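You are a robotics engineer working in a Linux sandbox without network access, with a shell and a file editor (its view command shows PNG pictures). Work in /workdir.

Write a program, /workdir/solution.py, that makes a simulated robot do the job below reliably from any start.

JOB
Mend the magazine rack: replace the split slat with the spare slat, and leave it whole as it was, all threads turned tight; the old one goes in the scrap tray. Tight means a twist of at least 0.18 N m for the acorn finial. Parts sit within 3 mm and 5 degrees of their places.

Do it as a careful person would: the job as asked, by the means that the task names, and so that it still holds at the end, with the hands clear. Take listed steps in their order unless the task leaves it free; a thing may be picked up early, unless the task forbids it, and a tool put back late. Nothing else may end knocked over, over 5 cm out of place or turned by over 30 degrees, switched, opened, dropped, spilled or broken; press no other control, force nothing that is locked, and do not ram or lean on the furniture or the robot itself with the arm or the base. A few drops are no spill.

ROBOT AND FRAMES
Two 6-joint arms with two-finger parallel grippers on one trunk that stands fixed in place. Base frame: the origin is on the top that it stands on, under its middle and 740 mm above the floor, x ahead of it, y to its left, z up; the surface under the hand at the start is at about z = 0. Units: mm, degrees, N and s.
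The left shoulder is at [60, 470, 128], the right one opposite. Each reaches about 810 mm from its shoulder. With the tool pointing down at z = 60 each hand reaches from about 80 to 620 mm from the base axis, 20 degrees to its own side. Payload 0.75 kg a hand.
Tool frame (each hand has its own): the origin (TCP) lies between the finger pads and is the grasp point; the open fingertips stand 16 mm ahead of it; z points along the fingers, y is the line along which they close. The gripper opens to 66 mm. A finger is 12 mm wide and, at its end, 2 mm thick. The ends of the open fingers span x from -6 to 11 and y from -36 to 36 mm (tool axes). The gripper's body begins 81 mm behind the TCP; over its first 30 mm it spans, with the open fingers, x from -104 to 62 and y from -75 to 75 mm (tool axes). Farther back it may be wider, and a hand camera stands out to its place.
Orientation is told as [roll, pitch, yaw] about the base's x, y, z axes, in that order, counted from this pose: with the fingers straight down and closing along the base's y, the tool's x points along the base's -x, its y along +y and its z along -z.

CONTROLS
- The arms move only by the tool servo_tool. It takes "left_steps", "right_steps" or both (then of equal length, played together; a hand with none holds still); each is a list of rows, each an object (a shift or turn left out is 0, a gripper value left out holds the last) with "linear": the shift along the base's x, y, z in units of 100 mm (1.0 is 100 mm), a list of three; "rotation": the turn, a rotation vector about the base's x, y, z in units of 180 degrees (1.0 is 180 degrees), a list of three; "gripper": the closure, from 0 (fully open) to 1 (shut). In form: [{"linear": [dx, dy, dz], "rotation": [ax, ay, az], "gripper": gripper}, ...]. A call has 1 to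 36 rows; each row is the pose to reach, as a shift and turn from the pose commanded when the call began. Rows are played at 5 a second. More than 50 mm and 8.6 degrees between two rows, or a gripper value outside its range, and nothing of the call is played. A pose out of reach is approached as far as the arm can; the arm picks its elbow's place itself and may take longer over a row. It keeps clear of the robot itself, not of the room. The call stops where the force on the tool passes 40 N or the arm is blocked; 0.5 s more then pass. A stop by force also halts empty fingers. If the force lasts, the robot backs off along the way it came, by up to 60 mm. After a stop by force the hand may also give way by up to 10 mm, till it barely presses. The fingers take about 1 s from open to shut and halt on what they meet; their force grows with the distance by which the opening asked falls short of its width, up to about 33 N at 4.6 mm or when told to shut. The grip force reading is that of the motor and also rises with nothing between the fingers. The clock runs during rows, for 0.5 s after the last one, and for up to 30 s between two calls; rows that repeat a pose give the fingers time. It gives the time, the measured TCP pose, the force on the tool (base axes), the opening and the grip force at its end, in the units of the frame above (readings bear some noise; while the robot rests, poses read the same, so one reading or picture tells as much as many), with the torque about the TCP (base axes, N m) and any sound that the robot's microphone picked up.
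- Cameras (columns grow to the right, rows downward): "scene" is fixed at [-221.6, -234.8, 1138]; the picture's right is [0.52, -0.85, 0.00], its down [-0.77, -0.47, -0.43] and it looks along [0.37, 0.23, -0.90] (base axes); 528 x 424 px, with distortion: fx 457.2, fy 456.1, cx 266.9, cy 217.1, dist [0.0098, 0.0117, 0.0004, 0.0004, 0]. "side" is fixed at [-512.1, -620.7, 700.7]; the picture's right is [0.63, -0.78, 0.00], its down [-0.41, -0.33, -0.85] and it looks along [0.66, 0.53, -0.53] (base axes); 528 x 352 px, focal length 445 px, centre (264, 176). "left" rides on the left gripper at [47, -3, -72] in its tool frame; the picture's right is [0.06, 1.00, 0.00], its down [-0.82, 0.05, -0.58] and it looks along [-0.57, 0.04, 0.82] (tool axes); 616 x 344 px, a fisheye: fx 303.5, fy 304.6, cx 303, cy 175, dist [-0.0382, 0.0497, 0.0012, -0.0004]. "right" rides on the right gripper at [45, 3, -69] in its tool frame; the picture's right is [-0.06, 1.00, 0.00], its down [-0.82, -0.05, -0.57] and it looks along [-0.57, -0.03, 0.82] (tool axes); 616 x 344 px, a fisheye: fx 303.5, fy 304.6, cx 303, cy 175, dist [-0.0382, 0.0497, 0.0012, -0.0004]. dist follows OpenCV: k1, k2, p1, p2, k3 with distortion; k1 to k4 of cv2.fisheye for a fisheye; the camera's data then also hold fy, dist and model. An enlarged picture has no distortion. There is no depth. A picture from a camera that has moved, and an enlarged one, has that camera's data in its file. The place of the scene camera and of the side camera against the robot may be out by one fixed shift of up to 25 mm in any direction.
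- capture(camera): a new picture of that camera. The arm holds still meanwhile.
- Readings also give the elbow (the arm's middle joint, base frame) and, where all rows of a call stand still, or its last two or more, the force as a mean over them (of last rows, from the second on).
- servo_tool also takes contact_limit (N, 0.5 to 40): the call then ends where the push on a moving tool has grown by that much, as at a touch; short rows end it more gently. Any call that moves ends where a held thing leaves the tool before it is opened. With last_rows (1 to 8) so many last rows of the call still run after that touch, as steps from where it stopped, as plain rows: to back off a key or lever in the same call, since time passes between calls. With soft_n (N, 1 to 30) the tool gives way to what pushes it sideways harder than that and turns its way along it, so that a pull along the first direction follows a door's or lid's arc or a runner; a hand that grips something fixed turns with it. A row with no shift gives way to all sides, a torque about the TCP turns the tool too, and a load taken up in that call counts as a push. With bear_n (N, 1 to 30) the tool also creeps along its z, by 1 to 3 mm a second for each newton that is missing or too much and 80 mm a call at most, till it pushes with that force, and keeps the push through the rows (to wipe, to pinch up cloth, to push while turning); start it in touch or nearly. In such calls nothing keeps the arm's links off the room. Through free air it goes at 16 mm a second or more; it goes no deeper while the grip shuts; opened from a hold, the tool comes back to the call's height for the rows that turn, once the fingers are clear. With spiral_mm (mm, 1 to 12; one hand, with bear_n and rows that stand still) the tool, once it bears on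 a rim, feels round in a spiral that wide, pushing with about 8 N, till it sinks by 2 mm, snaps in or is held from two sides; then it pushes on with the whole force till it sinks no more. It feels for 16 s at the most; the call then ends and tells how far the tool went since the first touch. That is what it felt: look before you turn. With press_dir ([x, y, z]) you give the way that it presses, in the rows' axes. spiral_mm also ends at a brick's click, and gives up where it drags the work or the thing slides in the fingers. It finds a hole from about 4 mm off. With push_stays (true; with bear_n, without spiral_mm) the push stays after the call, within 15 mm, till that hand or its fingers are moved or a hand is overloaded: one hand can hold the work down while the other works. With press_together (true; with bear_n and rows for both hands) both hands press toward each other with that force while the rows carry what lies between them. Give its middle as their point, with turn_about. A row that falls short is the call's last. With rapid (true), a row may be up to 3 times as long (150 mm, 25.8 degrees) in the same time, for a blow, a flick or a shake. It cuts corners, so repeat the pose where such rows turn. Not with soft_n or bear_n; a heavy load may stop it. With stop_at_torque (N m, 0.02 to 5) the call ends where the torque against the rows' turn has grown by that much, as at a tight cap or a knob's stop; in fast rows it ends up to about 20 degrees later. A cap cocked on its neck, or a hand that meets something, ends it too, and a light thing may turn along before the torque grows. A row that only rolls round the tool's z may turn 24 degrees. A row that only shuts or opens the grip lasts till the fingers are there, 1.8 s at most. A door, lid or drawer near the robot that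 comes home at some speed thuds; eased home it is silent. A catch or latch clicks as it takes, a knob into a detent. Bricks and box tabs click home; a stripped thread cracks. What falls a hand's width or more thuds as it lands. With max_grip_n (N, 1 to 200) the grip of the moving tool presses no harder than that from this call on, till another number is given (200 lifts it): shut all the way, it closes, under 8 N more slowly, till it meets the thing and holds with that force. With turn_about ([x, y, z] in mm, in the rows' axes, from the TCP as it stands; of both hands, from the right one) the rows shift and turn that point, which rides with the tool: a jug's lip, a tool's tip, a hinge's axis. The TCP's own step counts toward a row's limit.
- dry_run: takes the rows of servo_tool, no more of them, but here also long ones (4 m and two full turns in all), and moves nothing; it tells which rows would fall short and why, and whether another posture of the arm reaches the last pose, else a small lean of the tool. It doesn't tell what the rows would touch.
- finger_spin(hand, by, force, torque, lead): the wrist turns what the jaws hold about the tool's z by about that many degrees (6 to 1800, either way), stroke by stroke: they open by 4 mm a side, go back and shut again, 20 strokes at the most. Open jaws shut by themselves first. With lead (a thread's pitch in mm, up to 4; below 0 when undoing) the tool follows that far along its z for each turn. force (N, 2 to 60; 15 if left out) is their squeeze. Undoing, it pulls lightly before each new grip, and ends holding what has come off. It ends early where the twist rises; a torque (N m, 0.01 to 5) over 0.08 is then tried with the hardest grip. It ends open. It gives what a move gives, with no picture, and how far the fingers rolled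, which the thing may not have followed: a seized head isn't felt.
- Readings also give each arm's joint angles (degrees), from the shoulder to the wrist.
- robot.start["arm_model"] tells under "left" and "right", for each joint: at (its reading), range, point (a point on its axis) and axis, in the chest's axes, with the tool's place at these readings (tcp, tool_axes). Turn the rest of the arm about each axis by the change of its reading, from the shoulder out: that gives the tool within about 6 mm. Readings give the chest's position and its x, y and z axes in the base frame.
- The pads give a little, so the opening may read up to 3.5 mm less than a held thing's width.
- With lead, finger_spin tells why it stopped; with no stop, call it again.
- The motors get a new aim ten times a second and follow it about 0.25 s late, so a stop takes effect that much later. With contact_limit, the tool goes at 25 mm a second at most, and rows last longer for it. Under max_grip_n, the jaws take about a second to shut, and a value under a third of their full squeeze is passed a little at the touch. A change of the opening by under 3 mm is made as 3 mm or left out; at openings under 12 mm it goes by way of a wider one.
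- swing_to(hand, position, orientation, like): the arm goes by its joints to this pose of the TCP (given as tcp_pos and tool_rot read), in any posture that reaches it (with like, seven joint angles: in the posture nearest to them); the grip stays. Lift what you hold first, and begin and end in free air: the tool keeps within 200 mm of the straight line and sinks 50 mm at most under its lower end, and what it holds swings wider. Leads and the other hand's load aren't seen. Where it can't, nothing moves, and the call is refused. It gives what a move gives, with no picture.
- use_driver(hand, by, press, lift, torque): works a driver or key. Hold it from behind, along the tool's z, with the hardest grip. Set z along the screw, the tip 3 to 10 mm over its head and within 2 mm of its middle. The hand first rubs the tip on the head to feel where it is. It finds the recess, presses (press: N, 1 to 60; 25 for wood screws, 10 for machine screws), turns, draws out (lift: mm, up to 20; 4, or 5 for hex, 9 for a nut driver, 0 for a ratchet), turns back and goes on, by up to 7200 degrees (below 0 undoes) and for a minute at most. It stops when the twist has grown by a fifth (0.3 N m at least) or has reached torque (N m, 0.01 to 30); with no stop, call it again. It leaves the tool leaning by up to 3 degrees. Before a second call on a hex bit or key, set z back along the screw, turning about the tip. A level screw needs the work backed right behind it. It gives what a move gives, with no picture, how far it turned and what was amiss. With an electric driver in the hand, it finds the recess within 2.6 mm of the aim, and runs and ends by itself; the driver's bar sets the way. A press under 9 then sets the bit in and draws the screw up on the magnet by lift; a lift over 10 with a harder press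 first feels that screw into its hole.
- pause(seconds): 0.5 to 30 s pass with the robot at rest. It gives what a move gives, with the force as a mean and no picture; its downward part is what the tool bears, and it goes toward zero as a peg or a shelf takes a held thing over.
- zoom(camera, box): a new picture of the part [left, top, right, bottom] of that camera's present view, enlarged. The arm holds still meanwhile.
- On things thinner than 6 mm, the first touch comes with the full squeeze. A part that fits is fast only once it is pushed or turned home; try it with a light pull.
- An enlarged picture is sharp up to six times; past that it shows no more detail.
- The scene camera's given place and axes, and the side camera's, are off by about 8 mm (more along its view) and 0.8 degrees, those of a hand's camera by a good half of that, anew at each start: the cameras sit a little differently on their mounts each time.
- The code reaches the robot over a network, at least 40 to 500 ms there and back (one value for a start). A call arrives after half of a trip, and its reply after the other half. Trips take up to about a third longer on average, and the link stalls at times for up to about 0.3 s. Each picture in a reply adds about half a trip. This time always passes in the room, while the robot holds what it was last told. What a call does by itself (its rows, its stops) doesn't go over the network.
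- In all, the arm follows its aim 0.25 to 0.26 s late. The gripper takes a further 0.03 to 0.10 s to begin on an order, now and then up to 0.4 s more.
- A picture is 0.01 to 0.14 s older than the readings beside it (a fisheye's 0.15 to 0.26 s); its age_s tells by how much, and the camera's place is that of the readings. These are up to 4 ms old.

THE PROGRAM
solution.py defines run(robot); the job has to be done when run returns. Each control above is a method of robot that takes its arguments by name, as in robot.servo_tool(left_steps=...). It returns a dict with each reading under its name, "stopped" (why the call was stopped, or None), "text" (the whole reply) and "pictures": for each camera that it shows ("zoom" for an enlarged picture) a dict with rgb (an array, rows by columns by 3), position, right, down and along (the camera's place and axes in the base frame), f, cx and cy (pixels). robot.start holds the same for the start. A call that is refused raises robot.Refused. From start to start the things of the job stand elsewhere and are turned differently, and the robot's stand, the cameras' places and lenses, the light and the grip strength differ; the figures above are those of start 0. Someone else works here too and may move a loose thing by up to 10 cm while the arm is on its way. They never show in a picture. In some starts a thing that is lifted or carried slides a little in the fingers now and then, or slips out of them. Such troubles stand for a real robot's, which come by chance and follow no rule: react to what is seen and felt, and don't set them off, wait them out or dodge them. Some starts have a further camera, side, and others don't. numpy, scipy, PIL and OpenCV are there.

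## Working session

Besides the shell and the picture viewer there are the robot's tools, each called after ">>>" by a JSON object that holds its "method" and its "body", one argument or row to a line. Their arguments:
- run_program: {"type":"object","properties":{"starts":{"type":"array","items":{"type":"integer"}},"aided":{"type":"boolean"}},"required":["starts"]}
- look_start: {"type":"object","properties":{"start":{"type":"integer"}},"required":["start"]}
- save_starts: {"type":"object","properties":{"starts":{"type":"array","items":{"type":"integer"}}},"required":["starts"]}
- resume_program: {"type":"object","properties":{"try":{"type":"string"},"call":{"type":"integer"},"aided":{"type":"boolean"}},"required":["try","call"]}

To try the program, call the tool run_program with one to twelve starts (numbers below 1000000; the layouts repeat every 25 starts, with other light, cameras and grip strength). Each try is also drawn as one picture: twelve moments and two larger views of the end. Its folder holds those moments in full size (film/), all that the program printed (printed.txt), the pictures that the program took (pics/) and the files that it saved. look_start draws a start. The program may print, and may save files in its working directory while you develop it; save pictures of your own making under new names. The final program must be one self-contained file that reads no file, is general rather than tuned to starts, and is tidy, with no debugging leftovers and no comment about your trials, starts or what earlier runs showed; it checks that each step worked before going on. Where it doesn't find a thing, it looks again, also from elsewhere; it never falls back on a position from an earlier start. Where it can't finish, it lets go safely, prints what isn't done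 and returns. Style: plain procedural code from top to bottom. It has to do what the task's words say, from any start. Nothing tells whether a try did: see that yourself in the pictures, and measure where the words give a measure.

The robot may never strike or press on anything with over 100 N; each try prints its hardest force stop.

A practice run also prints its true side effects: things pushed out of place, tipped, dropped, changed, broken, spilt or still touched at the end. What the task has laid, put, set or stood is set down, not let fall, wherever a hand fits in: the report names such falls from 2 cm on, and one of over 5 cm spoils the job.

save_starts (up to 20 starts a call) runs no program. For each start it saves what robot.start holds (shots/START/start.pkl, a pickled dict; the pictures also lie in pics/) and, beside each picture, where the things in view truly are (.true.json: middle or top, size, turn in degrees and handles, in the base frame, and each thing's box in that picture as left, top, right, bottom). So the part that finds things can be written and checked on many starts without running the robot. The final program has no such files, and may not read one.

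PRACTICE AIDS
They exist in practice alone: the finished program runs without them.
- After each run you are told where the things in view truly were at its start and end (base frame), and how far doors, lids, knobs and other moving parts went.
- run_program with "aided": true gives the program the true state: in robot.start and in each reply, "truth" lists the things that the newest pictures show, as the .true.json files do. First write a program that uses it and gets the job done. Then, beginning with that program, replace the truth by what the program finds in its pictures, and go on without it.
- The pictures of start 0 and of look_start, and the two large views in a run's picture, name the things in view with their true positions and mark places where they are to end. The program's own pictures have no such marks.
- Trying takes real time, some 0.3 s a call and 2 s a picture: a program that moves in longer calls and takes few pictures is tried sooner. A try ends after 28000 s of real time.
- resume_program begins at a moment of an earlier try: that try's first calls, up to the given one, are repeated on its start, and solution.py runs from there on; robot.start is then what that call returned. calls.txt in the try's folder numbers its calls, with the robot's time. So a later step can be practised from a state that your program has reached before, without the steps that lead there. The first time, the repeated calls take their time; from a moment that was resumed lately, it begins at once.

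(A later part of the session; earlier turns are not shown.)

>>> {"method": "run_program", "body": {
  "starts": [10,16,17,20,21,22,23,24,25,26,28,29],
  "aided": true
}}

```text
start 10: the program ran to its end; ended at 1445 s after 815 calls; force stops 0; side effects: none; picture: runs/029_start10/film.png
truly, at the start (base frame, mm): ash slat middle [128.0, -100.0, 56.0], turned -90.0 degrees; ash slat middle [128.0, -100.0, 81.0], turned -90.0 degrees; spare slat middle [116.0, -340.0, 12.0], turned -4.0 degrees; ash slat middle [128.0, -100.0, 131.0], turned -90.0 degrees; ash slat middle [128.0, -100.0, 156.0], turned -90.0 degrees; ash slat middle [128.0, -100.0, 181.0], turned -90.0 degrees; top rail middle [128.0, -100.0, 204.0], turned -90.0 degrees; acorn finial middle [128.0, 36.0, 231.0], turned -90.0 degrees; acorn finial middle [128.0, -236.0, 231.0], turned -90.0 degrees; split slat middle [128.0, -100.0, 106.0], turned -90.0 degrees; scrap top [180.0, 210.0, 4.0], turned -90.0 degrees; leaflet middle [416.0, -369.0, 133.0], turned -96.0 degrees; magazine rack middle [191.0, -100.0, 125.0], turned -90.0 degrees
truly, at the end (base frame, mm): ash slat middle [128.0, -101.0, 56.0], turned -90.0 degrees; ash slat middle [128.0, -100.0, 81.0], turned -90.0 degrees; spare slat middle [128.0, -100.0, 106.0], turned -90.0 degrees; ash slat middle [128.0, -101.0, 131.0], turned -90.0 degrees; ash slat middle [128.0, -101.0, 156.0], turned -90.0 degrees; ash slat middle [128.0, -101.0, 181.0], turned -90.0 degrees; top rail middle [128.0, -101.0, 204.0], turned -90.0 degrees; acorn finial middle [128.0, 35.0, 231.0], turned -144.0 degrees; acorn finial middle [128.0, -237.0, 231.0], turned -21.0 degrees; split slat middle [180.0, 221.0, 16.0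], turned -180.0 degrees; scrap top [180.0, 210.0, 4.0], turned -90.0 degrees; leaflet middle [416.0, -369.0, 133.0], turned -96.0 degrees; scrap tray middle [180.0, 210.0, 18.0], turned -90.0 degrees; magazine rack middle [191.0, -100.0, 125.0], turned -90.0 degrees
The rack is mended.

start 16: the program ran to its end; ended at 1468 s after 887 calls; force stops 0; side effects: none; picture: runs/029_start16/film.png
truly, at the start (base frame, mm): ash slat middle [78.0, -50.0, 56.0], turned -90.0 degrees; ash slat middle [78.0, -50.0, 81.0], turned -90.0 degrees; spare slat middle [52.0, -336.0, 12.0], turned 11.0 degrees; ash slat middle [78.0, -50.0, 131.0], turned -90.0 degrees; ash slat middle [78.0, -50.0, 156.0], turned -90.0 degrees; ash slat middle [78.0, -50.0, 181.0], turned -90.0 degrees; top rail middle [78.0, -50.0, 204.0], turned -90.0 degrees; acorn finial middle [78.0, 86.0, 231.0], turned -90.0 degrees; acorn finial middle [78.0, -186.0, 231.0], turned -90.0 degrees; split slat middle [78.0, -50.0, 106.0], turned -90.0 degrees; scrap top [130.0, 260.0, 4.0], turned -90.0 degrees; leaflet middle [348.0, -441.0, 133.0], turned -92.0 degrees; carpenter pencil middle [539.0, 457.0, 4.0], turned -84.0 degrees; magazine rack middle [141.0, -50.0, 125.0], turned -90.0 degrees; scrap tray middle [130.0, 260.0, 18.0], turned -90.0 degrees
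truly, at the end (base frame, mm): ash slat middle [78.0, -50.0, 56.0], turned -89.0 degrees; ash slat middle [78.0, -50.0, 81.0], turned -89.0 degrees; spare slat middle [79.0, -50.0, 106.0], turned -89.0 degrees; ash slat middle [79.0, -50.0, 131.0], turned -89.0 degrees; ash slat middle [79.0, -50.0, 156.0], turned -89.0 degrees; ash slat middle [79.0, -51.0, 181.0], turned -89.0 degrees; top rail middle [79.0, -51.0, 204.0], turned -89.0 degrees; acorn finial middle [76.0, 86.0, 231.0], turned -108.0 degrees; acorn finial middle [80.0, -186.0, 231.0], turned -105.0 degrees; split slat middle [129.0, 258.0, 16.0], turned 180.0 degrees; scrap top [130.0, 260.0, 4.0], turned -90.0 degrees; leaflet middle [348.0, -441.0, 133.0], turned -92.0 degrees; scrap tray middle [130.0, 260.0, 18.0], turned -90.0 degrees; magazine rack middle [141.0, -49.0, 125.0], turned -89.0 degrees; carpenter pencil middle [539.0, 457.0, 4.0], turned -84.0 degrees
The rack is mended.

start 17: the program ran to its end; ended at 1186 s after 756 calls; force stops 0; side effects: none; picture: runs/029_start17/film.png
truly, at the start (base frame, mm): ash slat middle [78.0, -50.0, 56.0], turned -90.0 degrees; ash slat middle [78.0, -50.0, 81.0], turned -90.0 degrees; spare slat middle [54.0, -287.0, 12.0], turned 20.0 degrees; ash slat middle [78.0, -50.0, 131.0], turned -90.0 degrees; ash slat middle [78.0, -50.0, 156.0], turned -90.0 degrees; ash slat middle [78.0, -50.0, 181.0], turned -90.0 degrees; top rail middle [78.0, -50.0, 204.0], turned -90.0 degrees; acorn finial middle [78.0, 86.0, 231.0], turned -90.0 degrees; acorn finial middle [78.0, -186.0, 231.0], turned -90.0 degrees; split slat middle [78.0, -50.0, 106.0], turned -90.0 degrees; scrap top [130.0, 260.0, 4.0], turned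 -90.0 degrees; leaflet middle [445.0, -301.0, 133.0], turned -80.0 degrees; carpenter pencil middle [539.0, 457.0, 4.0], turned -84.0 degrees; magazine rack middle [141.0, -50.0, 125.0], turned -90.0 degrees; scrap tray middle [130.0, 260.0, 18.0], turned -90.0 degrees
truly, at the end (base frame, mm): ash slat middle [77.0, -48.0, 56.0], turned -91.0 degrees; ash slat middle [77.0, -48.0, 81.0], turned -91.0 degrees; spare slat middle [77.0, -48.0, 106.0], turned -91.0 degrees; ash slat middle [78.0, -49.0, 131.0], turned -91.0 degrees; ash slat middle [78.0, -49.0, 156.0], turned -91.0 degrees; ash slat middle [78.0, -49.0, 181.0], turned -91.0 degrees; top rail middle [78.0, -49.0, 204.0], turned -91.0 degrees; acorn finial middle [79.0, 87.0, 231.0], turned -121.0 degrees; acorn finial middle [76.0, -185.0, 231.0], turned 2.0 degrees; split slat middle [127.0, 259.0, 16.0], turned -180.0 degrees; scrap top [130.0, 260.0, 4.0], turned -90.0 degrees; leaflet middle [445.0, -301.0, 133.0], turned -80.0 degrees; scrap tray middle [130.0, 260.0, 18.0], turned -90.0 degrees; magazine rack middle [140.0, -49.0, 125.0], turned -91.0 degrees; carpenter pencil middle [539.0, 457.0, 4.0], turned -84.0 degrees
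The rack is mended.

start 20: the program ran to its end; ended at 1179 s after 747 calls; force stops 0; side effects: none; picture: runs/029_start20/film.png
truly, at the start (base frame, mm): ash slat middle [128.0, -100.0, 56.0], turned -90.0 degrees; ash slat middle [128.0, -100.0, 81.0], turned -90.0 degrees; spare slat middle [119.0, -317.0, 12.0], turned -180.0 degrees; ash slat middle [128.0, -100.0, 131.0], turned -90.0 degrees; ash slat middle [128.0, -100.0, 156.0], turned -90.0 degrees; ash slat middle [128.0, -100.0, 181.0], turned -90.0 degrees; top rail middle [128.0, -100.0, 204.0], turned -90.0 degrees; acorn finial middle [128.0, 36.0, 231.0], turned -90.0 degrees; acorn finial middle [128.0, -236.0, 231.0], turned -90.0 degrees; split slat middle [128.0, -100.0, 106.0], turned -90.0 degrees; scrap top [180.0, 210.0, 4.0], turned -90.0 degrees; magazine rack middle [191.0, -100.0, 125.0], turned -90.0 degrees; leaflet middle [486.0, -439.0, 133.0], turned -95.0 degrees
truly, at the end (base frame, mm): ash slat middle [127.0, -99.0, 56.0], turned -90.0 degrees; ash slat middle [127.0, -99.0, 81.0], turned -90.0 degrees; spare slat middle [127.0, -99.0, 106.0], turned -90.0 degrees; ash slat middle [127.0, -100.0, 131.0], turned -90.0 degrees; ash slat middle [127.0, -100.0, 156.0], turned -90.0 degrees; ash slat middle [127.0, -100.0, 181.0], turned -90.0 degrees; top rail middle [127.0, -100.0, 204.0], turned -90.0 degrees; acorn finial middle [128.0, 37.0, 231.0], turned -145.0 degrees; acorn finial middle [126.0, -235.0, 231.0], turned 55.0 degrees; split slat middle [176.0, 222.0, 16.0], turned 180.0 degrees; scrap top [180.0, 210.0, 4.0], turned -90.0 degrees; leaflet middle [486.0, -439.0, 133.0], turned -95.0 degrees; magazine rack middle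 [190.0, -100.0, 125.0], turned -90.0 degrees; scrap tray middle [180.0, 210.0, 18.0], turned -90.0 degrees
The rack is mended.

start 21: the program ran to its end; ended at 1620 s after 820 calls; force stops 0; side effects: none; picture: runs/029_start21/film.png
truly, at the start (base frame, mm): ash slat middle [78.0, -50.0, 56.0], turned -90.0 degrees; ash slat middle [78.0, -50.0, 81.0], turned -90.0 degrees; spare slat middle [106.0, -330.0, 12.0], turned -11.0 degrees; ash slat middle [78.0, -50.0, 131.0], turned -90.0 degrees; ash slat middle [78.0, -50.0, 156.0], turned -90.0 degrees; top rail middle [78.0, -50.0, 204.0], turned -90.0 degrees; acorn finial middle [78.0, 86.0, 231.0], turned -90.0 degrees; acorn finial middle [78.0, -186.0, 231.0], turned -90.0 degrees; split slat middle [78.0, -50.0, 106.0], turned -90.0 degrees; scrap top [130.0, 260.0, 4.0], turned -90.0 degrees; leaflet middle [384.0, -330.0, 133.0], turned -79.0 degrees; magazine rack middle [141.0, -50.0, 125.0], turned -90.0 degrees; carpenter pencil middle [539.0, 457.0, 4.0], turned -84.0 degrees; scrap tray middle [130.0, 260.0, 18.0], turned -90.0 degrees
truly, at the end (base frame, mm): ash slat middle [78.0, -49.0, 56.0], turned -90.0 degrees; ash slat middle [78.0, -49.0, 81.0], turned -90.0 degrees; spare slat middle [78.0, -48.0, 106.0], turned -90.0 degrees; ash slat middle [78.0, -49.0, 131.0], turned -90.0 degrees; ash slat middle [78.0, -49.0, 156.0], turned -90.0 degrees; ash slat middle [78.0, -49.0, 181.0], turned -90.0 degrees; top rail middle [78.0, -49.0, 204.0], turned -90.0 degrees; acorn finial middle [78.0, 87.0, 231.0], turned -101.0 degrees; acorn finial middle [77.0, -185.0, 231.0], turned -115.0 degrees; split slat middle [129.0, 269.0, 16.0], turned -180.0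 degrees; scrap top [130.0, 260.0, 4.0], turned -90.0 degrees; leaflet middle [384.0, -330.0, 133.0], turned -79.0 degrees; scrap tray middle [130.0, 260.0, 18.0], turned -90.0 degrees; magazine rack middle [141.0, -49.0, 125.0], turned -90.0 degrees
Trying to fit the top rail: the top rail slipped out of the fingers
The rack is mended.

start 22: the program ran to its end; ended at 1310 s after 740 calls; force stops 0; side effects: none; picture: runs/029_start22/film.png
truly, at the start (base frame, mm): ash slat middle [128.0, -100.0, 56.0], turned -90.0 degrees; ash slat middle [128.0, -100.0, 81.0], turned -90.0 degrees; spare slat middle [153.0, -323.0, 12.0], turned -175.0 degrees; ash slat middle [128.0, -100.0, 131.0], turned -90.0 degrees; ash slat middle [128.0, -100.0, 156.0], turned -90.0 degrees; ash slat middle [128.0, -100.0, 181.0], turned -90.0 degrees; top rail middle [128.0, -100.0, 204.0], turned -90.0 degrees; acorn finial middle [128.0, 36.0, 231.0], turned -90.0 degrees; acorn finial middle [128.0, -236.0, 231.0], turned -90.0 degrees; split slat middle [128.0, -100.0, 106.0], turned -90.0 degrees; scrap top [180.0, 210.0, 4.0], turned -90.0 degrees; magazine rack middle [191.0, -100.0, 125.0], turned -90.0 degrees; leaflet middle [520.0, -496.0, 133.0], turned -86.0 degrees
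truly, at the end (base frame, mm): ash slat middle [127.0, -102.0, 56.0], turned -90.0 degrees; ash slat middle [127.0, -102.0, 81.0], turned -90.0 degrees; spare slat middle [127.0, -101.0, 106.0], turned 90.0 degrees; ash slat middle [127.0, -102.0, 131.0], turned -90.0 degrees; ash slat middle [127.0, -101.0, 156.0], turned -90.0 degrees; ash slat middle [127.0, -102.0, 181.0], turned -90.0 degrees; top rail middle [127.0, -102.0, 204.0], turned -90.0 degrees; acorn finial middle [127.0, 34.0, 231.0], turned -140.0 degrees; acorn finial middle [127.0, -238.0, 231.0], turned 32.0 degrees; split slat middle [180.0, 221.0, 16.0], turned 180.0 degrees; scrap top [180.0, 210.0, 4.0], turned -90.0 degrees; magazine rack middle [190.0, -102.0, 125.0], turned -90.0 degrees; leaflet middle [520.0, -496.0, 133.0], turned -86.0 degrees; scrap tray middle [180.0, 210.0, 18.0], turned -90.0 degrees
The rack is mended.

start 23: the program ran to its end; ended at 1297 s after 756 calls; force stops 0; side effects: none; picture: runs/029_start23/film.png
truly, at the start (base frame, mm): ash slat middle [128.0, -100.0, 56.0], turned -90.0 degrees; ash slat middle [128.0, -100.0, 81.0], turned -90.0 degrees; spare slat middle [101.0, -308.0, 12.0], turned 14.0 degrees; ash slat middle [128.0, -100.0, 131.0], turned -90.0 degrees; ash slat middle [128.0, -100.0, 156.0], turned -90.0 degrees; ash slat middle [128.0, -100.0, 181.0], turned -90.0 degrees; top rail middle [128.0, -100.0, 204.0], turned -90.0 degrees; acorn finial middle [128.0, 36.0, 231.0], turned -90.0 degrees; acorn finial middle [128.0, -236.0, 231.0], turned -90.0 degrees; split slat middle [128.0, -100.0, 106.0], turned -90.0 degrees; scrap top [180.0, 210.0, 4.0], turned -90.0 degrees; magazine rack middle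 [191.0, -100.0, 125.0], turned -90.0 degrees; leaflet middle [470.0, -448.0, 133.0], turned -91.0 degrees
truly, at the end (base frame, mm): ash slat middle [127.0, -102.0, 56.0], turned -90.0 degrees; ash slat middle [127.0, -102.0, 81.0], turned -90.0 degrees; spare slat middle [127.0, -102.0, 106.0], turned -90.0 degrees; ash slat middle [127.0, -103.0, 131.0], turned -90.0 degrees; ash slat middle [127.0, -103.0, 156.0], turned -90.0 degrees; ash slat middle [127.0, -102.0, 181.0], turned -90.0 degrees; top rail middle [128.0, -103.0, 204.0], turned -90.0 degrees; acorn finial middle [127.0, 34.0, 231.0], turned -122.0 degrees; acorn finial middle [128.0, -238.0, 231.0], turned 51.0 degrees; split slat middle [178.0, 221.0, 16.0], turned 180.0 degrees; scrap top [180.0, 210.0, 4.0], turned -90.0 degrees; leaflet middle [470.0, -448.0, 133.0], turned -91.0 degrees; magazine rack middle [190.0, -102.0, 125.0], turned -90.0 degrees; scrap tray middle [180.0, 210.0, 18.0], turned -90.0 degrees
The rack is mended.

start 24: the program ran to its end; ended at 1310 s after 850 calls; force stops 0; side effects: none; picture: runs/029_start24/film.png
truly, at the start (base frame, mm): ash slat middle [128.0, -50.0, 56.0], turned -90.0 degrees; ash slat middle [128.0, -50.0, 81.0], turned -90.0 degrees; spare slat middle [157.0, -314.0, 12.0], turned 179.0 degrees; ash slat middle [128.0, -50.0, 131.0], turned -90.0 degrees; ash slat middle [128.0, -50.0, 156.0], turned -90.0 degrees; ash slat middle [128.0, -50.0, 181.0], turned -90.0 degrees; top rail middle [128.0, -50.0, 204.0], turned -90.0 degrees; acorn finial middle [128.0, 86.0, 231.0], turned -90.0 degrees; acorn finial middle [128.0, -186.0, 231.0], turned -90.0 degrees; split slat middle [128.0, -50.0,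 106.0], turned -90.0 degrees; scrap top [180.0, 260.0, 4.0], turned -90.0 degrees; magazine rack middle [191.0, -50.0, 125.0], turned -90.0 degrees; leaflet middle [507.0, -438.0, 133.0], turned -89.0 degrees; scrap tray middle [180.0, 260.0, 18.0], turned -90.0 degrees
truly, at the end (base frame, mm): ash slat middle [128.0, -51.0, 56.0], turned -90.0 degrees; ash slat middle [128.0, -51.0, 81.0], turned -90.0 degrees; spare slat middle [128.0, -51.0, 106.0], turned 90.0 degrees; ash slat middle [128.0, -51.0, 131.0], turned -90.0 degrees; ash slat middle [128.0, -51.0, 156.0], turned -90.0 degrees; ash slat middle [128.0, -51.0, 181.0], turned -90.0 degrees; top rail middle [128.0, -52.0, 204.0], turned -90.0 degrees; acorn finial middle [127.0, 85.0, 231.0], turned -171.0 degrees; acorn finial middle [129.0, -187.0, 231.0], turned 49.0 degrees; split slat middle [177.0, 261.0, 16.0], turned 180.0 degrees; scrap top [180.0, 260.0, 4.0], turned -90.0 degrees; leaflet middle [507.0, -438.0, 133.0], turned -89.0 degrees; scrap tray middle [180.0, 260.0, 18.0], turned -90.0 degrees; magazine rack middle [191.0, -51.0, 125.0], turned -90.0 degrees
The rack is mended.

start 25: the program ran to its end; ended at 1286 s after 767 calls; force stops 0; side effects: none; picture: runs/029_start25/film.png
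truly, at the start (base frame, mm): ash slat middle [78.0, -50.0, 56.0], turned -90.0 degrees; ash slat middle [78.0, -50.0, 81.0], turned -90.0 degrees; spare slat middle [106.0, -298.0, 12.0], turned -3.0 degrees; ash slat middle [78.0, -50.0, 131.0], turned -90.0 degrees; ash slat middle [78.0, -50.0, 156.0], turned -90.0 degrees; ash slat middle [78.0, -50.0, 181.0], turned -90.0 degrees; top rail middle [78.0, -50.0, 204.0], turned -90.0 degrees; acorn finial middle [78.0, 86.0, 231.0], turned -90.0 degrees; acorn finial middle [78.0, -186.0, 231.0], turned -90.0 degrees; split slat middle [78.0, -50.0, 106.0], turned -90.0 degrees; scrap top [130.0, 260.0, 4.0], turned -90.0 degrees; leaflet middle [432.0, -390.0, 133.0], turned -105.0 degrees; magazine rack middle [141.0, -50.0, 125.0], turned -90.0 degrees; carpenter pencil middle [539.0, 457.0, 4.0], turned -84.0 degrees; scrap tray middle [130.0, 260.0, 18.0], turned -90.0 degrees
truly, at the end (base frame, mm): ash slat middle [76.0, -51.0, 56.0], turned -90.0 degrees; ash slat middle [76.0, -51.0, 81.0], turned -90.0 degrees; spare slat middle [76.0, -51.0, 106.0], turned -90.0 degrees; ash slat middle [76.0, -52.0, 131.0], turned -90.0 degrees; ash slat middle [76.0, -52.0, 156.0], turned -90.0 degrees; ash slat middle [76.0, -52.0, 181.0], turned -90.0 degrees; top rail middle [76.0, -52.0, 204.0], turned -90.0 degrees; acorn finial middle [76.0, 85.0, 231.0], turned -111.0 degrees; acorn finial middle [76.0, -187.0, 231.0], turned 48.0 degrees; split slat middle [126.0, 261.0, 16.0], turned 180.0 degrees; scrap top [130.0, 260.0, 4.0], turned -90.0 degrees; leaflet middle [432.0, -390.0, 133.0], turned -105.0 degrees; scrap tray middle [130.0, 260.0, 18.0], turned -90.0 degrees; magazine rack middle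 [139.0, -51.0, 125.0], turned -90.0 degrees; carpenter pencil middle [539.0, 457.0, 4.0], turned -84.0 degrees
The rack is mended.

start 26: the program ran to its end; ended at 1398 s after 878 calls; force stops 0; side effects: none; picture: runs/029_start26/film.png
truly, at the start (base frame, mm): ash slat middle [78.0, -50.0, 56.0], turned -90.0 degrees; ash slat middle [78.0, -50.0, 81.0], turned -90.0 degrees; spare slat middle [122.0, -318.0, 12.0], turned -22.0 degrees; ash slat middle [78.0, -50.0, 131.0], turned -90.0 degrees; ash slat middle [78.0, -50.0, 156.0], turned -90.0 degrees; ash slat middle [78.0, -50.0, 181.0], turned -90.0 degrees; top rail middle [78.0, -50.0, 204.0], turned -90.0 degrees; acorn finial middle [78.0, 86.0, 231.0], turned -90.0 degrees; acorn finial middle [78.0, -186.0, 231.0], turned -90.0 degrees; split slat middle [78.0, -50.0, 106.0], turned -90.0 degrees; scrap top [130.0, 260.0, 4.0], turned -90.0 degrees; leaflet middle [445.0, -363.0, 133.0], turned -84.0 degrees; magazine rack middle [141.0, -50.0, 125.0], turned -90.0 degrees; carpenter pencil middle [539.0, 457.0, 4.0], turned -84.0 degrees; scrap tray middle [130.0, 260.0, 18.0], turned -90.0 degrees
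truly, at the end (base frame, mm): ash slat middle [89.0, -51.0, 56.0], turned -88.0 degrees; ash slat middle [89.0, -51.0, 81.0], turned -88.0 degrees; spare slat middle [89.0, -50.0, 106.0], turned -88.0 degrees; ash slat middle [89.0, -51.0, 131.0], turned -88.0 degrees; ash slat middle [89.0, -51.0, 156.0], turned -88.0 degrees; ash slat middle [89.0, -51.0, 181.0], turned -88.0 degrees; top rail middle [89.0, -51.0, 204.0], turned -89.0 degrees; acorn finial middle [85.0, 85.0, 231.0], turned -104.0 degrees; acorn finial middle [92.0, -187.0, 231.0], turned 27.0 degrees; split slat middle [126.0, 261.0, 16.0], turned 180.0 degrees; scrap top [130.0, 260.0, 4.0], turned -90.0 degrees; leaflet middle [445.0, -363.0, 133.0], turned -84.0 degrees; scrap tray middle [130.0, 260.0, 18.0], turned -90.0 degrees; magazine rack middle [152.0, -49.0, 125.0], turned -88.0 degrees
Trying to slide the rack back: the rack does not slide
Trying to slide the rack back: the rack does not slide
Trying to slide the rack back: the rack does not slide
Trying to slide the rack back: the rack does not slide
Trying to slide the rack back: the rack does not slide
Trying to slide the rack back: the rack does not slide
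Trying to slide the rack back: the rack does not slide
Trying to slide the rack back: the rack does not slide
Not done: slide the rack back

start 28: the program ran to its end; ended at 1248 s after 781 calls; force stops 0; side effects: none; picture: runs/029_start28/film.png
truly, at the start (base frame, mm): ash slat middle [78.0, -50.0, 56.0], turned -90.0 degrees; ash slat middle [78.0, -50.0, 81.0], turned -90.0 degrees; spare slat middle [122.0, -317.0, 12.0], turned -175.0 degrees; ash slat middle [78.0, -50.0, 131.0], turned -90.0 degrees; ash slat middle [78.0, -50.0, 156.0], turned -90.0 degrees; ash slat middle [78.0, -50.0, 181.0], turned -90.0 degrees; top rail middle [78.0, -50.0, 204.0], turned -90.0 degrees; acorn finial middle [78.0, 86.0, 231.0], turned -90.0 degrees; acorn finial middle [78.0, -186.0, 231.0], turned -90.0 degrees; split slat middle [78.0, -50.0, 106.0], turned -90.0 degrees; scrap top [130.0, 260.0, 4.0], turned -90.0 degrees; leaflet middle [458.0, -313.0, 133.0], turned -94.0 degrees; magazine rack middle [141.0, -50.0, 125.0], turned -90.0 degrees; carpenter pencil middle [539.0, 457.0, 4.0], turned -84.0 degrees; scrap tray middle [130.0, 260.0, 18.0], turned -90.0 degrees
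truly, at the end (base frame, mm): ash slat middle [80.0, -51.0, 56.0], turned -90.0 degrees; ash slat middle [80.0, -51.0, 81.0], turned -90.0 degrees; spare slat middle [80.0, -50.0, 106.0], turned -90.0 degrees; ash slat middle [80.0, -51.0, 131.0], turned -90.0 degrees; ash slat middle [80.0, -51.0, 156.0], turned -90.0 degrees; ash slat middle [80.0, -51.0, 181.0], turned -90.0 degrees; top rail middle [80.0, -52.0, 204.0], turned -90.0 degrees; acorn finial middle [81.0, 85.0, 231.0], turned -121.0 degrees; acorn finial middle [79.0, -187.0, 231.0], turned 49.0 degrees; split slat middle [128.0, 259.0, 16.0], turned -180.0 degrees; scrap top [130.0, 260.0, 4.0], turned -90.0 degrees; leaflet middle [458.0, -313.0, 133.0], turned -94.0 degrees; scrap tray middle [130.0, 260.0, 18.0], turned -90.0 degrees; magazine rack middle [143.0, -51.0, 125.0], turned -90.0 degrees; carpenter pencil middle [539.0, 457.0, 4.0], turned -84.0 degrees
The rack is mended.

start 29: the program ran to its end; ended at 1435 s after 741 calls; force stops 0; side effects: none; picture: runs/029_start29/film.png
truly, at the start (base frame, mm): ash slat middle [78.0, -100.0, 56.0], turned -90.0 degrees; ash slat middle [78.0, -100.0, 81.0], turned -90.0 degrees; spare slat middle [75.0, -330.0, 12.0], turned -169.0 degrees; ash slat middle [78.0, -100.0, 131.0], turned -90.0 degrees; ash slat middle [78.0, -100.0, 156.0], turned -90.0 degrees; ash slat middle [78.0, -100.0, 181.0], turned -90.0 degrees; top rail middle [78.0, -100.0, 204.0], turned -90.0 degrees; acorn finial middle [78.0, 36.0, 231.0], turned -90.0 degrees; acorn finial middle [78.0, -236.0, 231.0], turned -90.0 degrees; split slat middle [78.0, -100.0, 106.0], turned -90.0 degrees; scrap top [130.0, 210.0, 4.0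], turned -90.0 degrees; leaflet middle [475.0, -359.0, 133.0], turned -93.0 degrees; magazine rack middle [141.0, -100.0, 125.0], turned -90.0 degrees; carpenter pencil middle [539.0, 407.0, 4.0], turned -84.0 degrees
truly, at the end (base frame, mm): ash slat middle [78.0, -100.0, 56.0], turned -90.0 degrees; ash slat middle [78.0, -100.0, 81.0], turned -90.0 degrees; spare slat middle [78.0, -100.0, 106.0], turned 90.0 degrees; ash slat middle [78.0, -101.0, 131.0], turned -90.0 degrees; ash slat middle [79.0, -101.0, 156.0], turned -90.0 degrees; ash slat middle [79.0, -101.0, 181.0], turned -90.0 degrees; top rail middle [79.0, -101.0, 204.0], turned -90.0 degrees; acorn finial middle [78.0, 35.0, 231.0], turned -113.0 degrees; acorn finial middle [78.0, -237.0, 231.0], turned 63.0 degrees; split slat middle [128.0, 221.0, 16.0], turned 179.0 degrees; scrap top [130.0, 210.0, 4.0], turned -90.0 degrees; leaflet middle [475.0, -359.0, 133.0], turned -93.0 degrees; magazine rack middle [141.0, -101.0, 125.0], turned -90.0 degrees; scrap tray middle [130.0, 210.0, 18.0], turned -90.0 degrees; carpenter pencil middle [539.0, 407.0, 4.0], turned -84.0 degrees
The rack is mended.
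```

```bash
cd /workdir && awk '/=== STEP 17/{p=1} p' runs/029_start26/log.txt | grep -v "^  File\|^    \|Traceback" | head -70 | cut -c1-190
```

```text
=== STEP 17 slide the rack back call 726 clock 1179.5
PLAN 12.389923 left [(array([135.12, -18.67]), np.float64(1.3016091953690976)), (array([ 71.53, -47.86]), np.float64(-0.32754225984242774))]
mv 1183 r [ 250. -400.  340.] err [-2.5 -0.3  1.7] [ 0.1 -0.6  0.1] dq [ 0.3 -0.6  0.1 -0.1 -0.   0.1] F [4.4, 2.5, 5.0] o 50.2  
mv 1188 l [321.8  28.7 254.2] err [-0.6 -1.9 -7.2] [1.2 0.6 1.3] dq [ 0.4  1.1 -0.5 -0.5  0.6  1.8] F [10.4, -18.0, 7.5] o 66.0  ?
mv 1189 l [321.8  28.7 254.2] err [-0.2  0.6  0.7] [-0.1  0.1 -0.3] dq [-0.1 -0.1  0.1  0.2  0.1 -0.4] F [6.7, -12.8, 2.8] o 66.0  
  see 354 left camera f303 rack share 0.44 n 119 step [-2.25  0.59  0.03 -0.01  0.14 -0.43] sur 3.9 sd [0.31 0.42 0.22 0.1  0.09 0.09] 
mv 1191 l [321.3  28.5 209.2] err [-0.5 -0.1 -3.2] [0.4 0.5 0.2] dq [-0.   0.4 -0.   0.1  0.2  0.3] F [8.3, -13.4, 3.7] o 66.0  
mv 1192 l [321.3  28.5 209.2] err [-0.6 -0.2  0.4] [-0.2  0.1 -0.1] dq [-0.  -0.1  0.1  0.2 -0.1 -0.1] F [9.5, -15.0, 4.0] o 66.0  
  see 355 left camera f303 rack share 0.42 n 106 step [-0.53  0.63  0.2   0.03  0.08 -0.22] sur 1.9 sd [0.26 0.42 0.22 0.1  0.08 0.08] 
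  see 356 left camera f303 rack share 0.49 n 123 step [-0.4   0.45 -0.2   0.02 -0.01 -0.73] sur 0.6 sd [0.25 0.59 0.22 0.1  0.08 0.09] 
  see 357 left camera f303 rack share 0.45 n 78 step [-0.14  0.47 -0.07  0.   -0.01  0.04] sur 0.4 sd [0.25 0.83 0.19 0.11 0.08 0.1 ] 
mv 1196 l [305.6  20.8 209.8] err [12.3  7.1 -0.1] [ 0.4 -0.4  0.9] dq [-1.4  0.1 -0.2 -0.4  0.3 -0.5] F [10.5, -10.8, 2.6] o 31.7  
drag 1 4 miss [-12.76  -6.36  -0.92] lead [0. 0. 0.]
mv 1198 l [281.3   8.1 209.8] err [ 7.8  4.4 -0.3] [ 0.1 -0.4  0.4] dq [-0.9 -0.2  0.3 -0.3 -0.2 -0.6] F [0.6, 3.0, -0.6] o 31.7  
drag 2 4 miss [1.02 0.42 0.27] lead [-8.97 -4.47 -0.64]
mv 1199 l [267.3   0.9 209.7] err [11.1  5.3 -0.5] [ 0.3 -0.7  0.7] dq [-1.1 -0.1  0.2 -0.7 -0.1 -0.4] F [-2.7, 13.0, -0.9] o 31.7  
drag 3 4 miss [-3.98 -1.11 -0.53] lead [-7.35 -3.8  -0.21]
mv 1201 l [248.2  -8.1 209.7] err [13.5  5.4 -0.3] [ 0.3 -0.5  1.1] dq [-1.4  0.1 -0.1 -0.5  0.2 -0.4] F [1.9, 7.5, 1.2] o 31.7  
  see 358 left camera f303 rack share 0.45 n 79 step [-0.14  0.28 -0.12 -0.08  0.12 -0.09] sur 1.0 sd [0.28 0.94 0.21 0.14 0.09 0.1 ] 
drag 4 4 miss [-2.78 -0.37 -0.28] lead [-11.08  -4.84  -0.71]
mv 1202 l [245.1 -11.1 209.6] err [11.3  3.8  0. ] [ 0.4 -0.4  0.2] dq [-1.2  0.4 -0.7 -0.2  0.6 -1. ] F [-1.9, 16.6, 0.0] o 31.7  
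drag 1 4 miss [-11.6   -3.66  -0.18] lead [0. 0. 0.]
mv 1204 l [220.3 -22.1 209.7] err [11.8  3.6 -0.4] [ 0.2 -0.7  0.7] dq [-1.1  0.  -0.  -0.6 -0.  -0.5] F [-1.1, 14.2, 0.9] o 31.7  
drag 2 4 miss [-3.7  -0.83 -0.53] lead [-8.39 -2.65 -0.13]
mv 1206 l [200.3 -31.2 209.7] err [14.3  3.1 -0.8] [ 0.1 -0.4  1.3] dq [-1.4  0.2 -0.2 -0.4 -0.  -0.2] F [0.9, 14.8, 0.4] o 31.7  
drag 3 4 miss [-2.69  0.38 -0.62] lead [-11.95  -3.45  -0.64]
RuntimeError: the rack does not slide

mv 1212 l [250. 400. 340.] err [-5.   1.6  2.6] [-0.4 -1.2 -0.2] dq [ 0.3 -1.4  0.5 -0.2 -0.2 -0. ] F [4.5, -3.2, 5.7] o 55.8  
mv 1218 l [147.9 173.5 310. ] err [-1.6  2.4  4.5] [-0.5 -0.4 -0.1] dq [ 0.2 -0.7 -0.1 -0.2  0.2  0.1] F [2.5, -7.4, 6.1] o 55.8  
  see 359 left camera f303 rack share 0.49 n 246 step [-1.49  0.72 -0.44 -0.02  0.   -0.02] sur 0.9 sd [0.3  0.45 0.33 0.08 0.1  0.09] 
PLAN 13.617584 left [(array([ 89.51, -47.98]), np.float64(-0.32518432355297633)), (array([ 71.69, -47.98]), np.float64(-0.3251843235529763))]
mv 1223 l [213.3 -28.1 253.9] err [ 0.4 -0.1 -4.6] [ 0.4  0.2 -0. ] dq [-0.1  0.2  0.4  0.  -0.2 -0.1] F [6.5, -19.7, 7.1] o 65.7  
mv 1224 l [213.3 -28.1 253.9] err [ 0.4 -0.4  0. ] [ 0.1  0.1 -0. ] dq [-0.   0.2 -0.4  0.1  0.2 -0.1] F [1.1, -2.7, -3.9] o 65.7  
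  see 360 left camera f303 rack share 0.55 n 153 step [ 0.98 -0.69 -0.43 -0.04 -0.03 -0.04] sur 1.5 sd [0.32 0.42 0.19 0.11 0.1  0.08] 
mv 1226 l [213.8 -28.3 208.9] err [-0.9  0.2 -3.3] [0.3 0.1 0. ] dq [ 0.1  0.1  0.3 -0.  -0.1  0.1] F [5.1, -18.1, 5.1] o 65.7  
mv 1227 l [213.8 -28.3 208.9] err [-1.9 -0.5  0.7] [-0.1  0.1 -0.3] dq [ 0.2 -0.  -0.   0.1  0.  -0.1] F [4.5, -14.9, 2.7] o 65.7  
mv 1228 l [213.8 -28.3 208.9] err [-0.4  0.3  0.8] [ 0.   0.2 -0.1] dq [-0.1 -0.  -0.1  0.2  0.2 -0.2] F [-0.5, 4.9, -3.4] o 65.7  
  see 361 left camera f303 rack share 0.48 n 120 step [0.06 0.08 0.05 0.03 0.06 0.07] sur 0.8 sd [0.26 0.46 0.23 0.11 0.09 0.07] 
  see 362 left camera f303 rack share 0.48 n 82 step [-0.35  0.4   0.1  -0.02  0.03  0.02] sur 0.5 sd [0.25 0.77 0.2  0.11 0.08 0.1 ] 
mv 1231 l [213.9 -36.4 209.7] err [ 1.9  2.2 -0.1] [ 0.1 -0.1  0.3] dq [-0.2 -0.4  0.6 -0.1 -0.2  0.1] F [-3.5, 12.2, -0.5] o 31.7  
  see 363 left camera f303 rack share 0.46 n 80 step [ 0.01  0.15 -0.03 -0.03  0.   -0.05] sur 0.2 sd [0.29 0.89 0.21 0.14 0.1  0.1 ] 
drag 1 1 miss [-1.93 -2.29 -0.26] lead [0. 0. 0.]
mv 1232 l [196.  -36.7 209.7] err [16.6  4.1 -0.2] [-0.  -0.4  1.4] dq [-1.8  0.   0.  -0.2 -0.1 -0.4] F [8.4, -14.7, 3.8] o 31.7  
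  see 364 left camera f303 rack share 0.48 n 83 step [-0.13  0.01  0.08 -0.04  0.05 -0.1 ] sur 0.4 sd [0.28 0.89 0.2  0.14 0.1  0.1 ] 
drag 1 1 miss [-16.91  -3.6   -1.27] lead [0. 0. 0.]
RuntimeError: the rack does not slide

mv 1240 l [250. 400. 340.] err [-4.3  1.4  3.8] [-0.6 -1.1 -0.2] dq [ 0.1 -1.3  0.1  0.1 -0.1 -0.1] F [4.5, -2.9, 4.7] o 55.8  
mv 1244 l [145.1 169.2 309.9] err [-0.6  0.6  4.3] [-0.5 -0.3 -0.1] dq [ 0.1 -0.3 -0.5 -0.1  0.2  0. ] F [3.3, -7.6, 6.2] o 55.8  
  see 365 left camera f303 rack share 0.48 n 240 step [-0.15  0.41 -0.55  0.05  0.01  0.09] sur 1.0 sd [0.29 0.43 0.33 0.08 0.1  0.08] 
PLAN 13.606651 left [(array([ 88.47, -47.98]), np.float64(-0.3259151980342803)), (array([ 71.68, -47.98]), np.float64(-0.3259151980342803))]
mv 1250 l [212.3 -32.5 253.9] err [-0.5 -0.9 -3.9] [ 0.3  0.4 -0. ] dq [-0.   0.3  0.1  0.3 -0.1 -0. ] F [6.1, -21.0, 8.4] o 65.7  
mv 1251 l [212.3 -32.5 253.9] err [ 0.9 -0.5  1.4] [ 0.  -0.4 -0.1] dq [ 0.1  0.3 -0.8 -0.4  0.4 -0.1] F [0.8, -1.8, -3.6] o 65.7  
  see 366 left camera f303 rack share 0.54 n 146 step [-0.36 -0.16 -0.22 -0.03  0.01 -0.21] sur 1.5 sd [0.31 0.42 0.19 0.11 0.09 0.08] 
mv 1252 l [212.2 -32.8 208.9] err [-0.2 -0.2 -2.7] [ 0.5  0.  -0.1] dq [ 0.1  0.4 -0.2 -0.1  0.3 -0. ] F [6.2, -18.8, 3.7] o 65.7  
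mv 1254 l [212.2 -32.8 208.9] err [-2.  -0.1  0.1] [-0.3  0.3 -0.1] dq [ 0.  -0.3  0.5  0.4 -0.4 -0.1] F [3.8, -13.0, 2.1] o 65.7  
mv 1254 l [212.2 -32.8 208.9] err [-0.2  1.2 -2.5] [0.3 0.1 0.1] dq [-0.  -0.1  0.6  0.  -0.2  0.1] F [-2.7, 10.9, -2.8] o 65.7  
mv 1256 l [212.2 -32.8 208.9] err [ 0.3 -0.7 -1. ] [0.4 0.1 0.1] dq [-0.   0.5 -0.7 -0.   0.6  0.2] F [-3.6, 13.5, -5.5] o 65.7  
  see 367 left camera f303 rack share 0.50 n 121 step [-0.35 -0.12 -0.16 -0.04  0.1  -0.01] sur 1.0 sd [0.26 0.45 0.21 0.1  0.08 0.07] 
  see 368 left camera f303 rack share 0.48 n 82 step [-0.01  0.1  -0.04 -0.06  0.07 -0.12] sur 0.9 sd [0.25 0.79 0.19 0.11 0.08 0.09] 
mv 1258 l [212.6 -38.7 207.9] err [ 0.8  2.1 -0.1] [0.3 0.2 0.7] dq [-0.1 -0.2  0.3 -0.1  0.2  0.6] F [-3.2, 17.7, -0.8] o 31.7  
  see 369 left camera f303 rack share 0.48 n 82 step [-0.33 -0.18 -0.01 -0.11  0.12  0.01] sur 1.1 sd [0.28 0.9  0.2  0.13 0.09 0.09] 
drag 1 1 miss [-0.8  -2.1  -0.69] lead [0. 0. 0.]
mv 1260 l [195.8 -39.  208.1] err [15.2  3.6 -0.5] [-0.2 -0.4  1.5] dq [-1.6 -0.1  0.4 -0.3 -0.5 -0.1] F [7.5, -12.7, -0.5] o 31.7  
  see 370 left camera f303 rack share 0.48 n 82 step [-0.22  0.03 -0.08 -0.08  0.09 -0.11] sur 0.9 sd [0.27 0.93 0.19 0.13 0.08 0.1 ] 
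drag 1 1 miss [-15.36  -3.08  -1.42] lead [0. 0. 0.]
RuntimeError: the rack does not slide

mv 1267 l [250. 400. 340.] err [-3.1  0.1  3.2] [-0.7 -1.4 -0.2] dq [ 0.3 -1.1  0.1 -0.  -0.4  0.2] F [4.3, -4.1, 5.1] o 55.8  
```

```bash
cd /workdir && cat tr.py; python3 tr.py runs/029_start21 "top rail" | tail -40; grep -c REJECTED runs/029_start*/log.txt; grep -c HOVER runs/029_start*/log.txt;  grep -c DOWN runs/029_start*/log.txt
```

```text
import json,sys
run,name=sys.argv[1:3]; last=None
for l in open(run+'/truth.jsonl'):
    c,n,t=json.loads(l)
    now=[x[1:] for x in t if x[0]==name]
    if now and now!=last: print(c,n,now); last=now
550 280 [[[470.0, 226.0, 8.0], -89.0, 0]]
551 280 [[[470.0, 226.0, 46.0], -89.0, 0]]
552 280 [[[470.0, 226.0, 47.0], -89.0, 0]]
554 281 [[[471.0, 226.0, 49.0], -89.0, 0]]
556 282 [[[188.0, 20.0, 250.0], -82.0, 1]]
561 289 [[[190.0, 17.0, 239.0], -81.0, 1]]
562 289 [[[191.0, 17.0, 234.0], -81.0, 1]]
563 289 [[[192.0, 16.0, 236.0], -81.0, 0]]
564 289 [[[192.0, 17.0, 238.0], -81.0, 0]]
565 289 [[[191.0, 16.0, 238.0], -81.0, 1]]
566 289 [[[191.0, 17.0, 238.0], -81.0, 1]]
570 296 [[[192.0, 17.0, 238.0], -81.0, 1]]
571 296 [[[192.0, 17.0, 237.0], -81.0, 1]]
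575 303 [[[192.0, 18.0, 223.0], -81.0, 1]]
580 310 [[[191.0, 17.0, 204.0], -81.0, 1]]
581 310 [[[191.0, 16.0, 204.0], -81.0, 1]]
584 314 [[[191.0, 17.0, 204.0], -81.0, 0]]
624 340 [[[191.0, 16.0, 204.0], -81.0, 0]]
632 340 [[[192.0, 16.0, 204.0], -81.0, 0]]
640 345 [[[191.0, 16.0, 204.0], -81.0, 0]]
641 345 [[[191.0, 17.0, 204.0], -81.0, 0]]
649 345 [[[190.0, 17.0, 204.0], -81.0, 0]]
659 350 [[[191.0, 17.0, 204.0], -82.0, 0]]
660 350 [[[191.0, 16.0, 204.0], -81.0, 0]]
675 355 [[[191.0, 16.0, 204.0], -82.0, 0]]
738 386 [[[191.0, 17.0, 204.0], -82.0, 0]]
741 386 [[[191.0, 16.0, 204.0], -82.0, 0]]
773 396 [[[191.0, 16.0, 204.0], -81.0, 0]]
784 401 [[[191.0, 16.0, 204.0], -82.0, 0]]
787 401 [[[190.0, 16.0, 204.0], -82.0, 0]]
802 406 [[[182.0, 17.0, 204.0], -80.0, 0]]
803 406 [[[154.0, 17.0, 204.0], -82.0, 0]]
804 406 [[[136.0, 16.0, 204.0], -82.0, 0]]
805 406 [[[118.0, 15.0, 204.0], -81.0, 0]]
806 406 [[[94.0, 15.0, 204.0], -82.0, 0]]
807 406 [[[83.0, 16.0, 204.0], -80.0, 0]]
809 407 [[[85.0, 0.0, 204.0], -83.0, 0]]
810 407 [[[83.0, -16.0, 204.0], -86.0, 0]]
811 407 [[[81.0, -33.0, 204.0], -88.0, 0]]
812 407 [[[78.0, -49.0, 204.0], -90.0, 0]]
runs/029_start10/log.txt:28
runs/029_start16/log.txt:18
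runs/029_start17/log.txt:54
runs/029_start20/log.txt:23
runs/029_start21/log.txt:16
runs/029_start22/log.txt:7
runs/029_start23/log.txt:5
runs/029_start24/log.txt:12
runs/029_start25/log.txt:21
runs/029_start26/log.txt:16
runs/029_start28/log.txt:30
runs/029_start29/log.txt:10
runs/029_start10/log.txt:12
runs/029_start16/log.txt:16
runs/029_start17/log.txt:9
runs/029_start20/log.txt:10
runs/029_start21/log.txt:10
runs/029_start22/log.txt:10
runs/029_start23/log.txt:10
runs/029_start24/log.txt:14
runs/029_start25/log.txt:10
runs/029_start26/log.txt:8
runs/029_start28/log.txt:10
runs/029_start29/log.txt:8
runs/029_start10/log.txt:10
runs/029_start16/log.txt:10
runs/029_start17/log.txt:8
runs/029_start20/log.txt:7
runs/029_start21/log.txt:7
runs/029_start22/log.txt:8
runs/029_start23/log.txt:8
runs/029_start24/log.txt:8
runs/029_start25/log.txt:7
runs/029_start26/log.txt:7
runs/029_start28/log.txt:7
runs/029_start29/log.txt:7
```

```bash
cd /workdir; grep -n "slipped" -B14 runs/029_start21/log.txt | grep -v "  File\|-    " | cut -c1-170 | head -30; python3 tr.py runs/029_start21 "top rail" | grep -B14 "^550"
```

```text
612:    raise RuntimeError(f"the {name} slipped out of the fingers")
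613:RuntimeError: the top rail slipped out of the fingers
166 72 [[[190.0, 23.0, 204.0], -81.0, 0]]
170 72 [[[190.0, 22.0, 204.0], -81.0, 0]]
186 77 [[[190.0, 23.0, 204.0], -81.0, 0]]
204 82 [[[189.0, 22.0, 204.0], -81.0, 0]]
205 82 [[[190.0, 21.0, 204.0], -81.0, 0]]
208 82 [[[190.0, 22.0, 204.0], -81.0, 0]]
241 93 [[[190.0, 22.0, 241.0], -81.0, 0]]
243 94 [[[462.0, 226.0, 76.0], -90.0, 0]]
245 95 [[[460.0, 224.0, 22.0], -91.0, 1]]
246 95 [[[462.0, 223.0, 8.0], -90.0, 0]]
520 267 [[[464.0, 223.0, 8.0], -90.0, 0]]
521 267 [[[464.0, 223.0, 45.0], -90.0, 0]]
523 268 [[[465.0, 223.0, 46.0], -90.0, 0]]
524 269 [[[471.0, 226.0, 8.0], -89.0, 0]]
550 280 [[[470.0, 226.0, 8.0], -89.0, 0]]
```

```bash
cd /workdir && grep -l slipped runs/*/log.txt; grep -h "SOUND\|STOPPED" runs/02[3-9]_start*/log.txt | sed 's/call [0-9]*//' | cut -c1-200 | sort | uniq -c | sort -rn | head; sed -n 596,604p runs/029_start21/log.txt | cut -c1-190; sed -n 521,526p runs/029_start21/calls.txt | cut -c1-300
```

```text
runs/023_start21/log.txt
runs/028_start10/log.txt
runs/029_start21/log.txt
     20 STOPPED  stopped in row 25 (right hand): the torque grew by the amount asked; the commanded pose is now the measured one
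     15 STOPPED  stopped in row 15 (left hand): the torque grew by the amount asked; the commanded pose is now the measured one
     10 STOPPED  stopped in row 16 (left hand): the torque grew by the amount asked; the commanded pose is now the measured one
      6 STOPPED  stopped in row 26 (right hand): the torque grew by the amount asked; the commanded pose is now the measured one
      5 STOPPED  stopped in row 14 (left hand): the torque grew by the amount asked; the commanded pose is now the measured one
      4 STOPPED  stopped in row 3 (right hand): the torque grew by the amount asked; the commanded pose is now the measured one
      2 STOPPED  stopped in row 6 (left hand): the held thing left the tool; the commanded pose is now the measured one
      2 STOPPED  stopped in row 26 (left hand): the held thing left the tool; the commanded pose is now the measured one
      1 STOPPED  stopped in row 7 (right hand): the held thing left the tool; the commanded pose is now the measured one
      1 STOPPED  stopped in row 4 (left hand): the held thing left the tool; the commanded pose is now the measured one
    step(world, *details)
    ~~~~^^^^^^^^^^^^^^^^^
  File "/workdir/src/i_job.py", line 70, in refit
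    return fit_bar(world, hand, name)
  File "/workdir/src/h_skills.py", line 406, in fit_bar
    enter(world, hand, name, seat, POST_TOP if kind(name) == "slat" else STUD_TOP, 12)
    ~~~~~^^^^^^^^^^^^^^^^^^^^^^^^^^^^^^^^^^^^^^^^^^^^^^^^^^^^^^^^^^^^^^^^^^^^^^^^^^^^^
  File "/workdir/src/h_skills.py", line 381, in enter
    travel(world, hand, aim(STUD_TOP + 18 - rim), within=3)
521 1017.3 s servo_tool
522 1017.8 s capture
523 1018.4 s capture
524 1021.0 s servo_tool
525 1022.9 s pause
526 1024.7 s servo_tool
```

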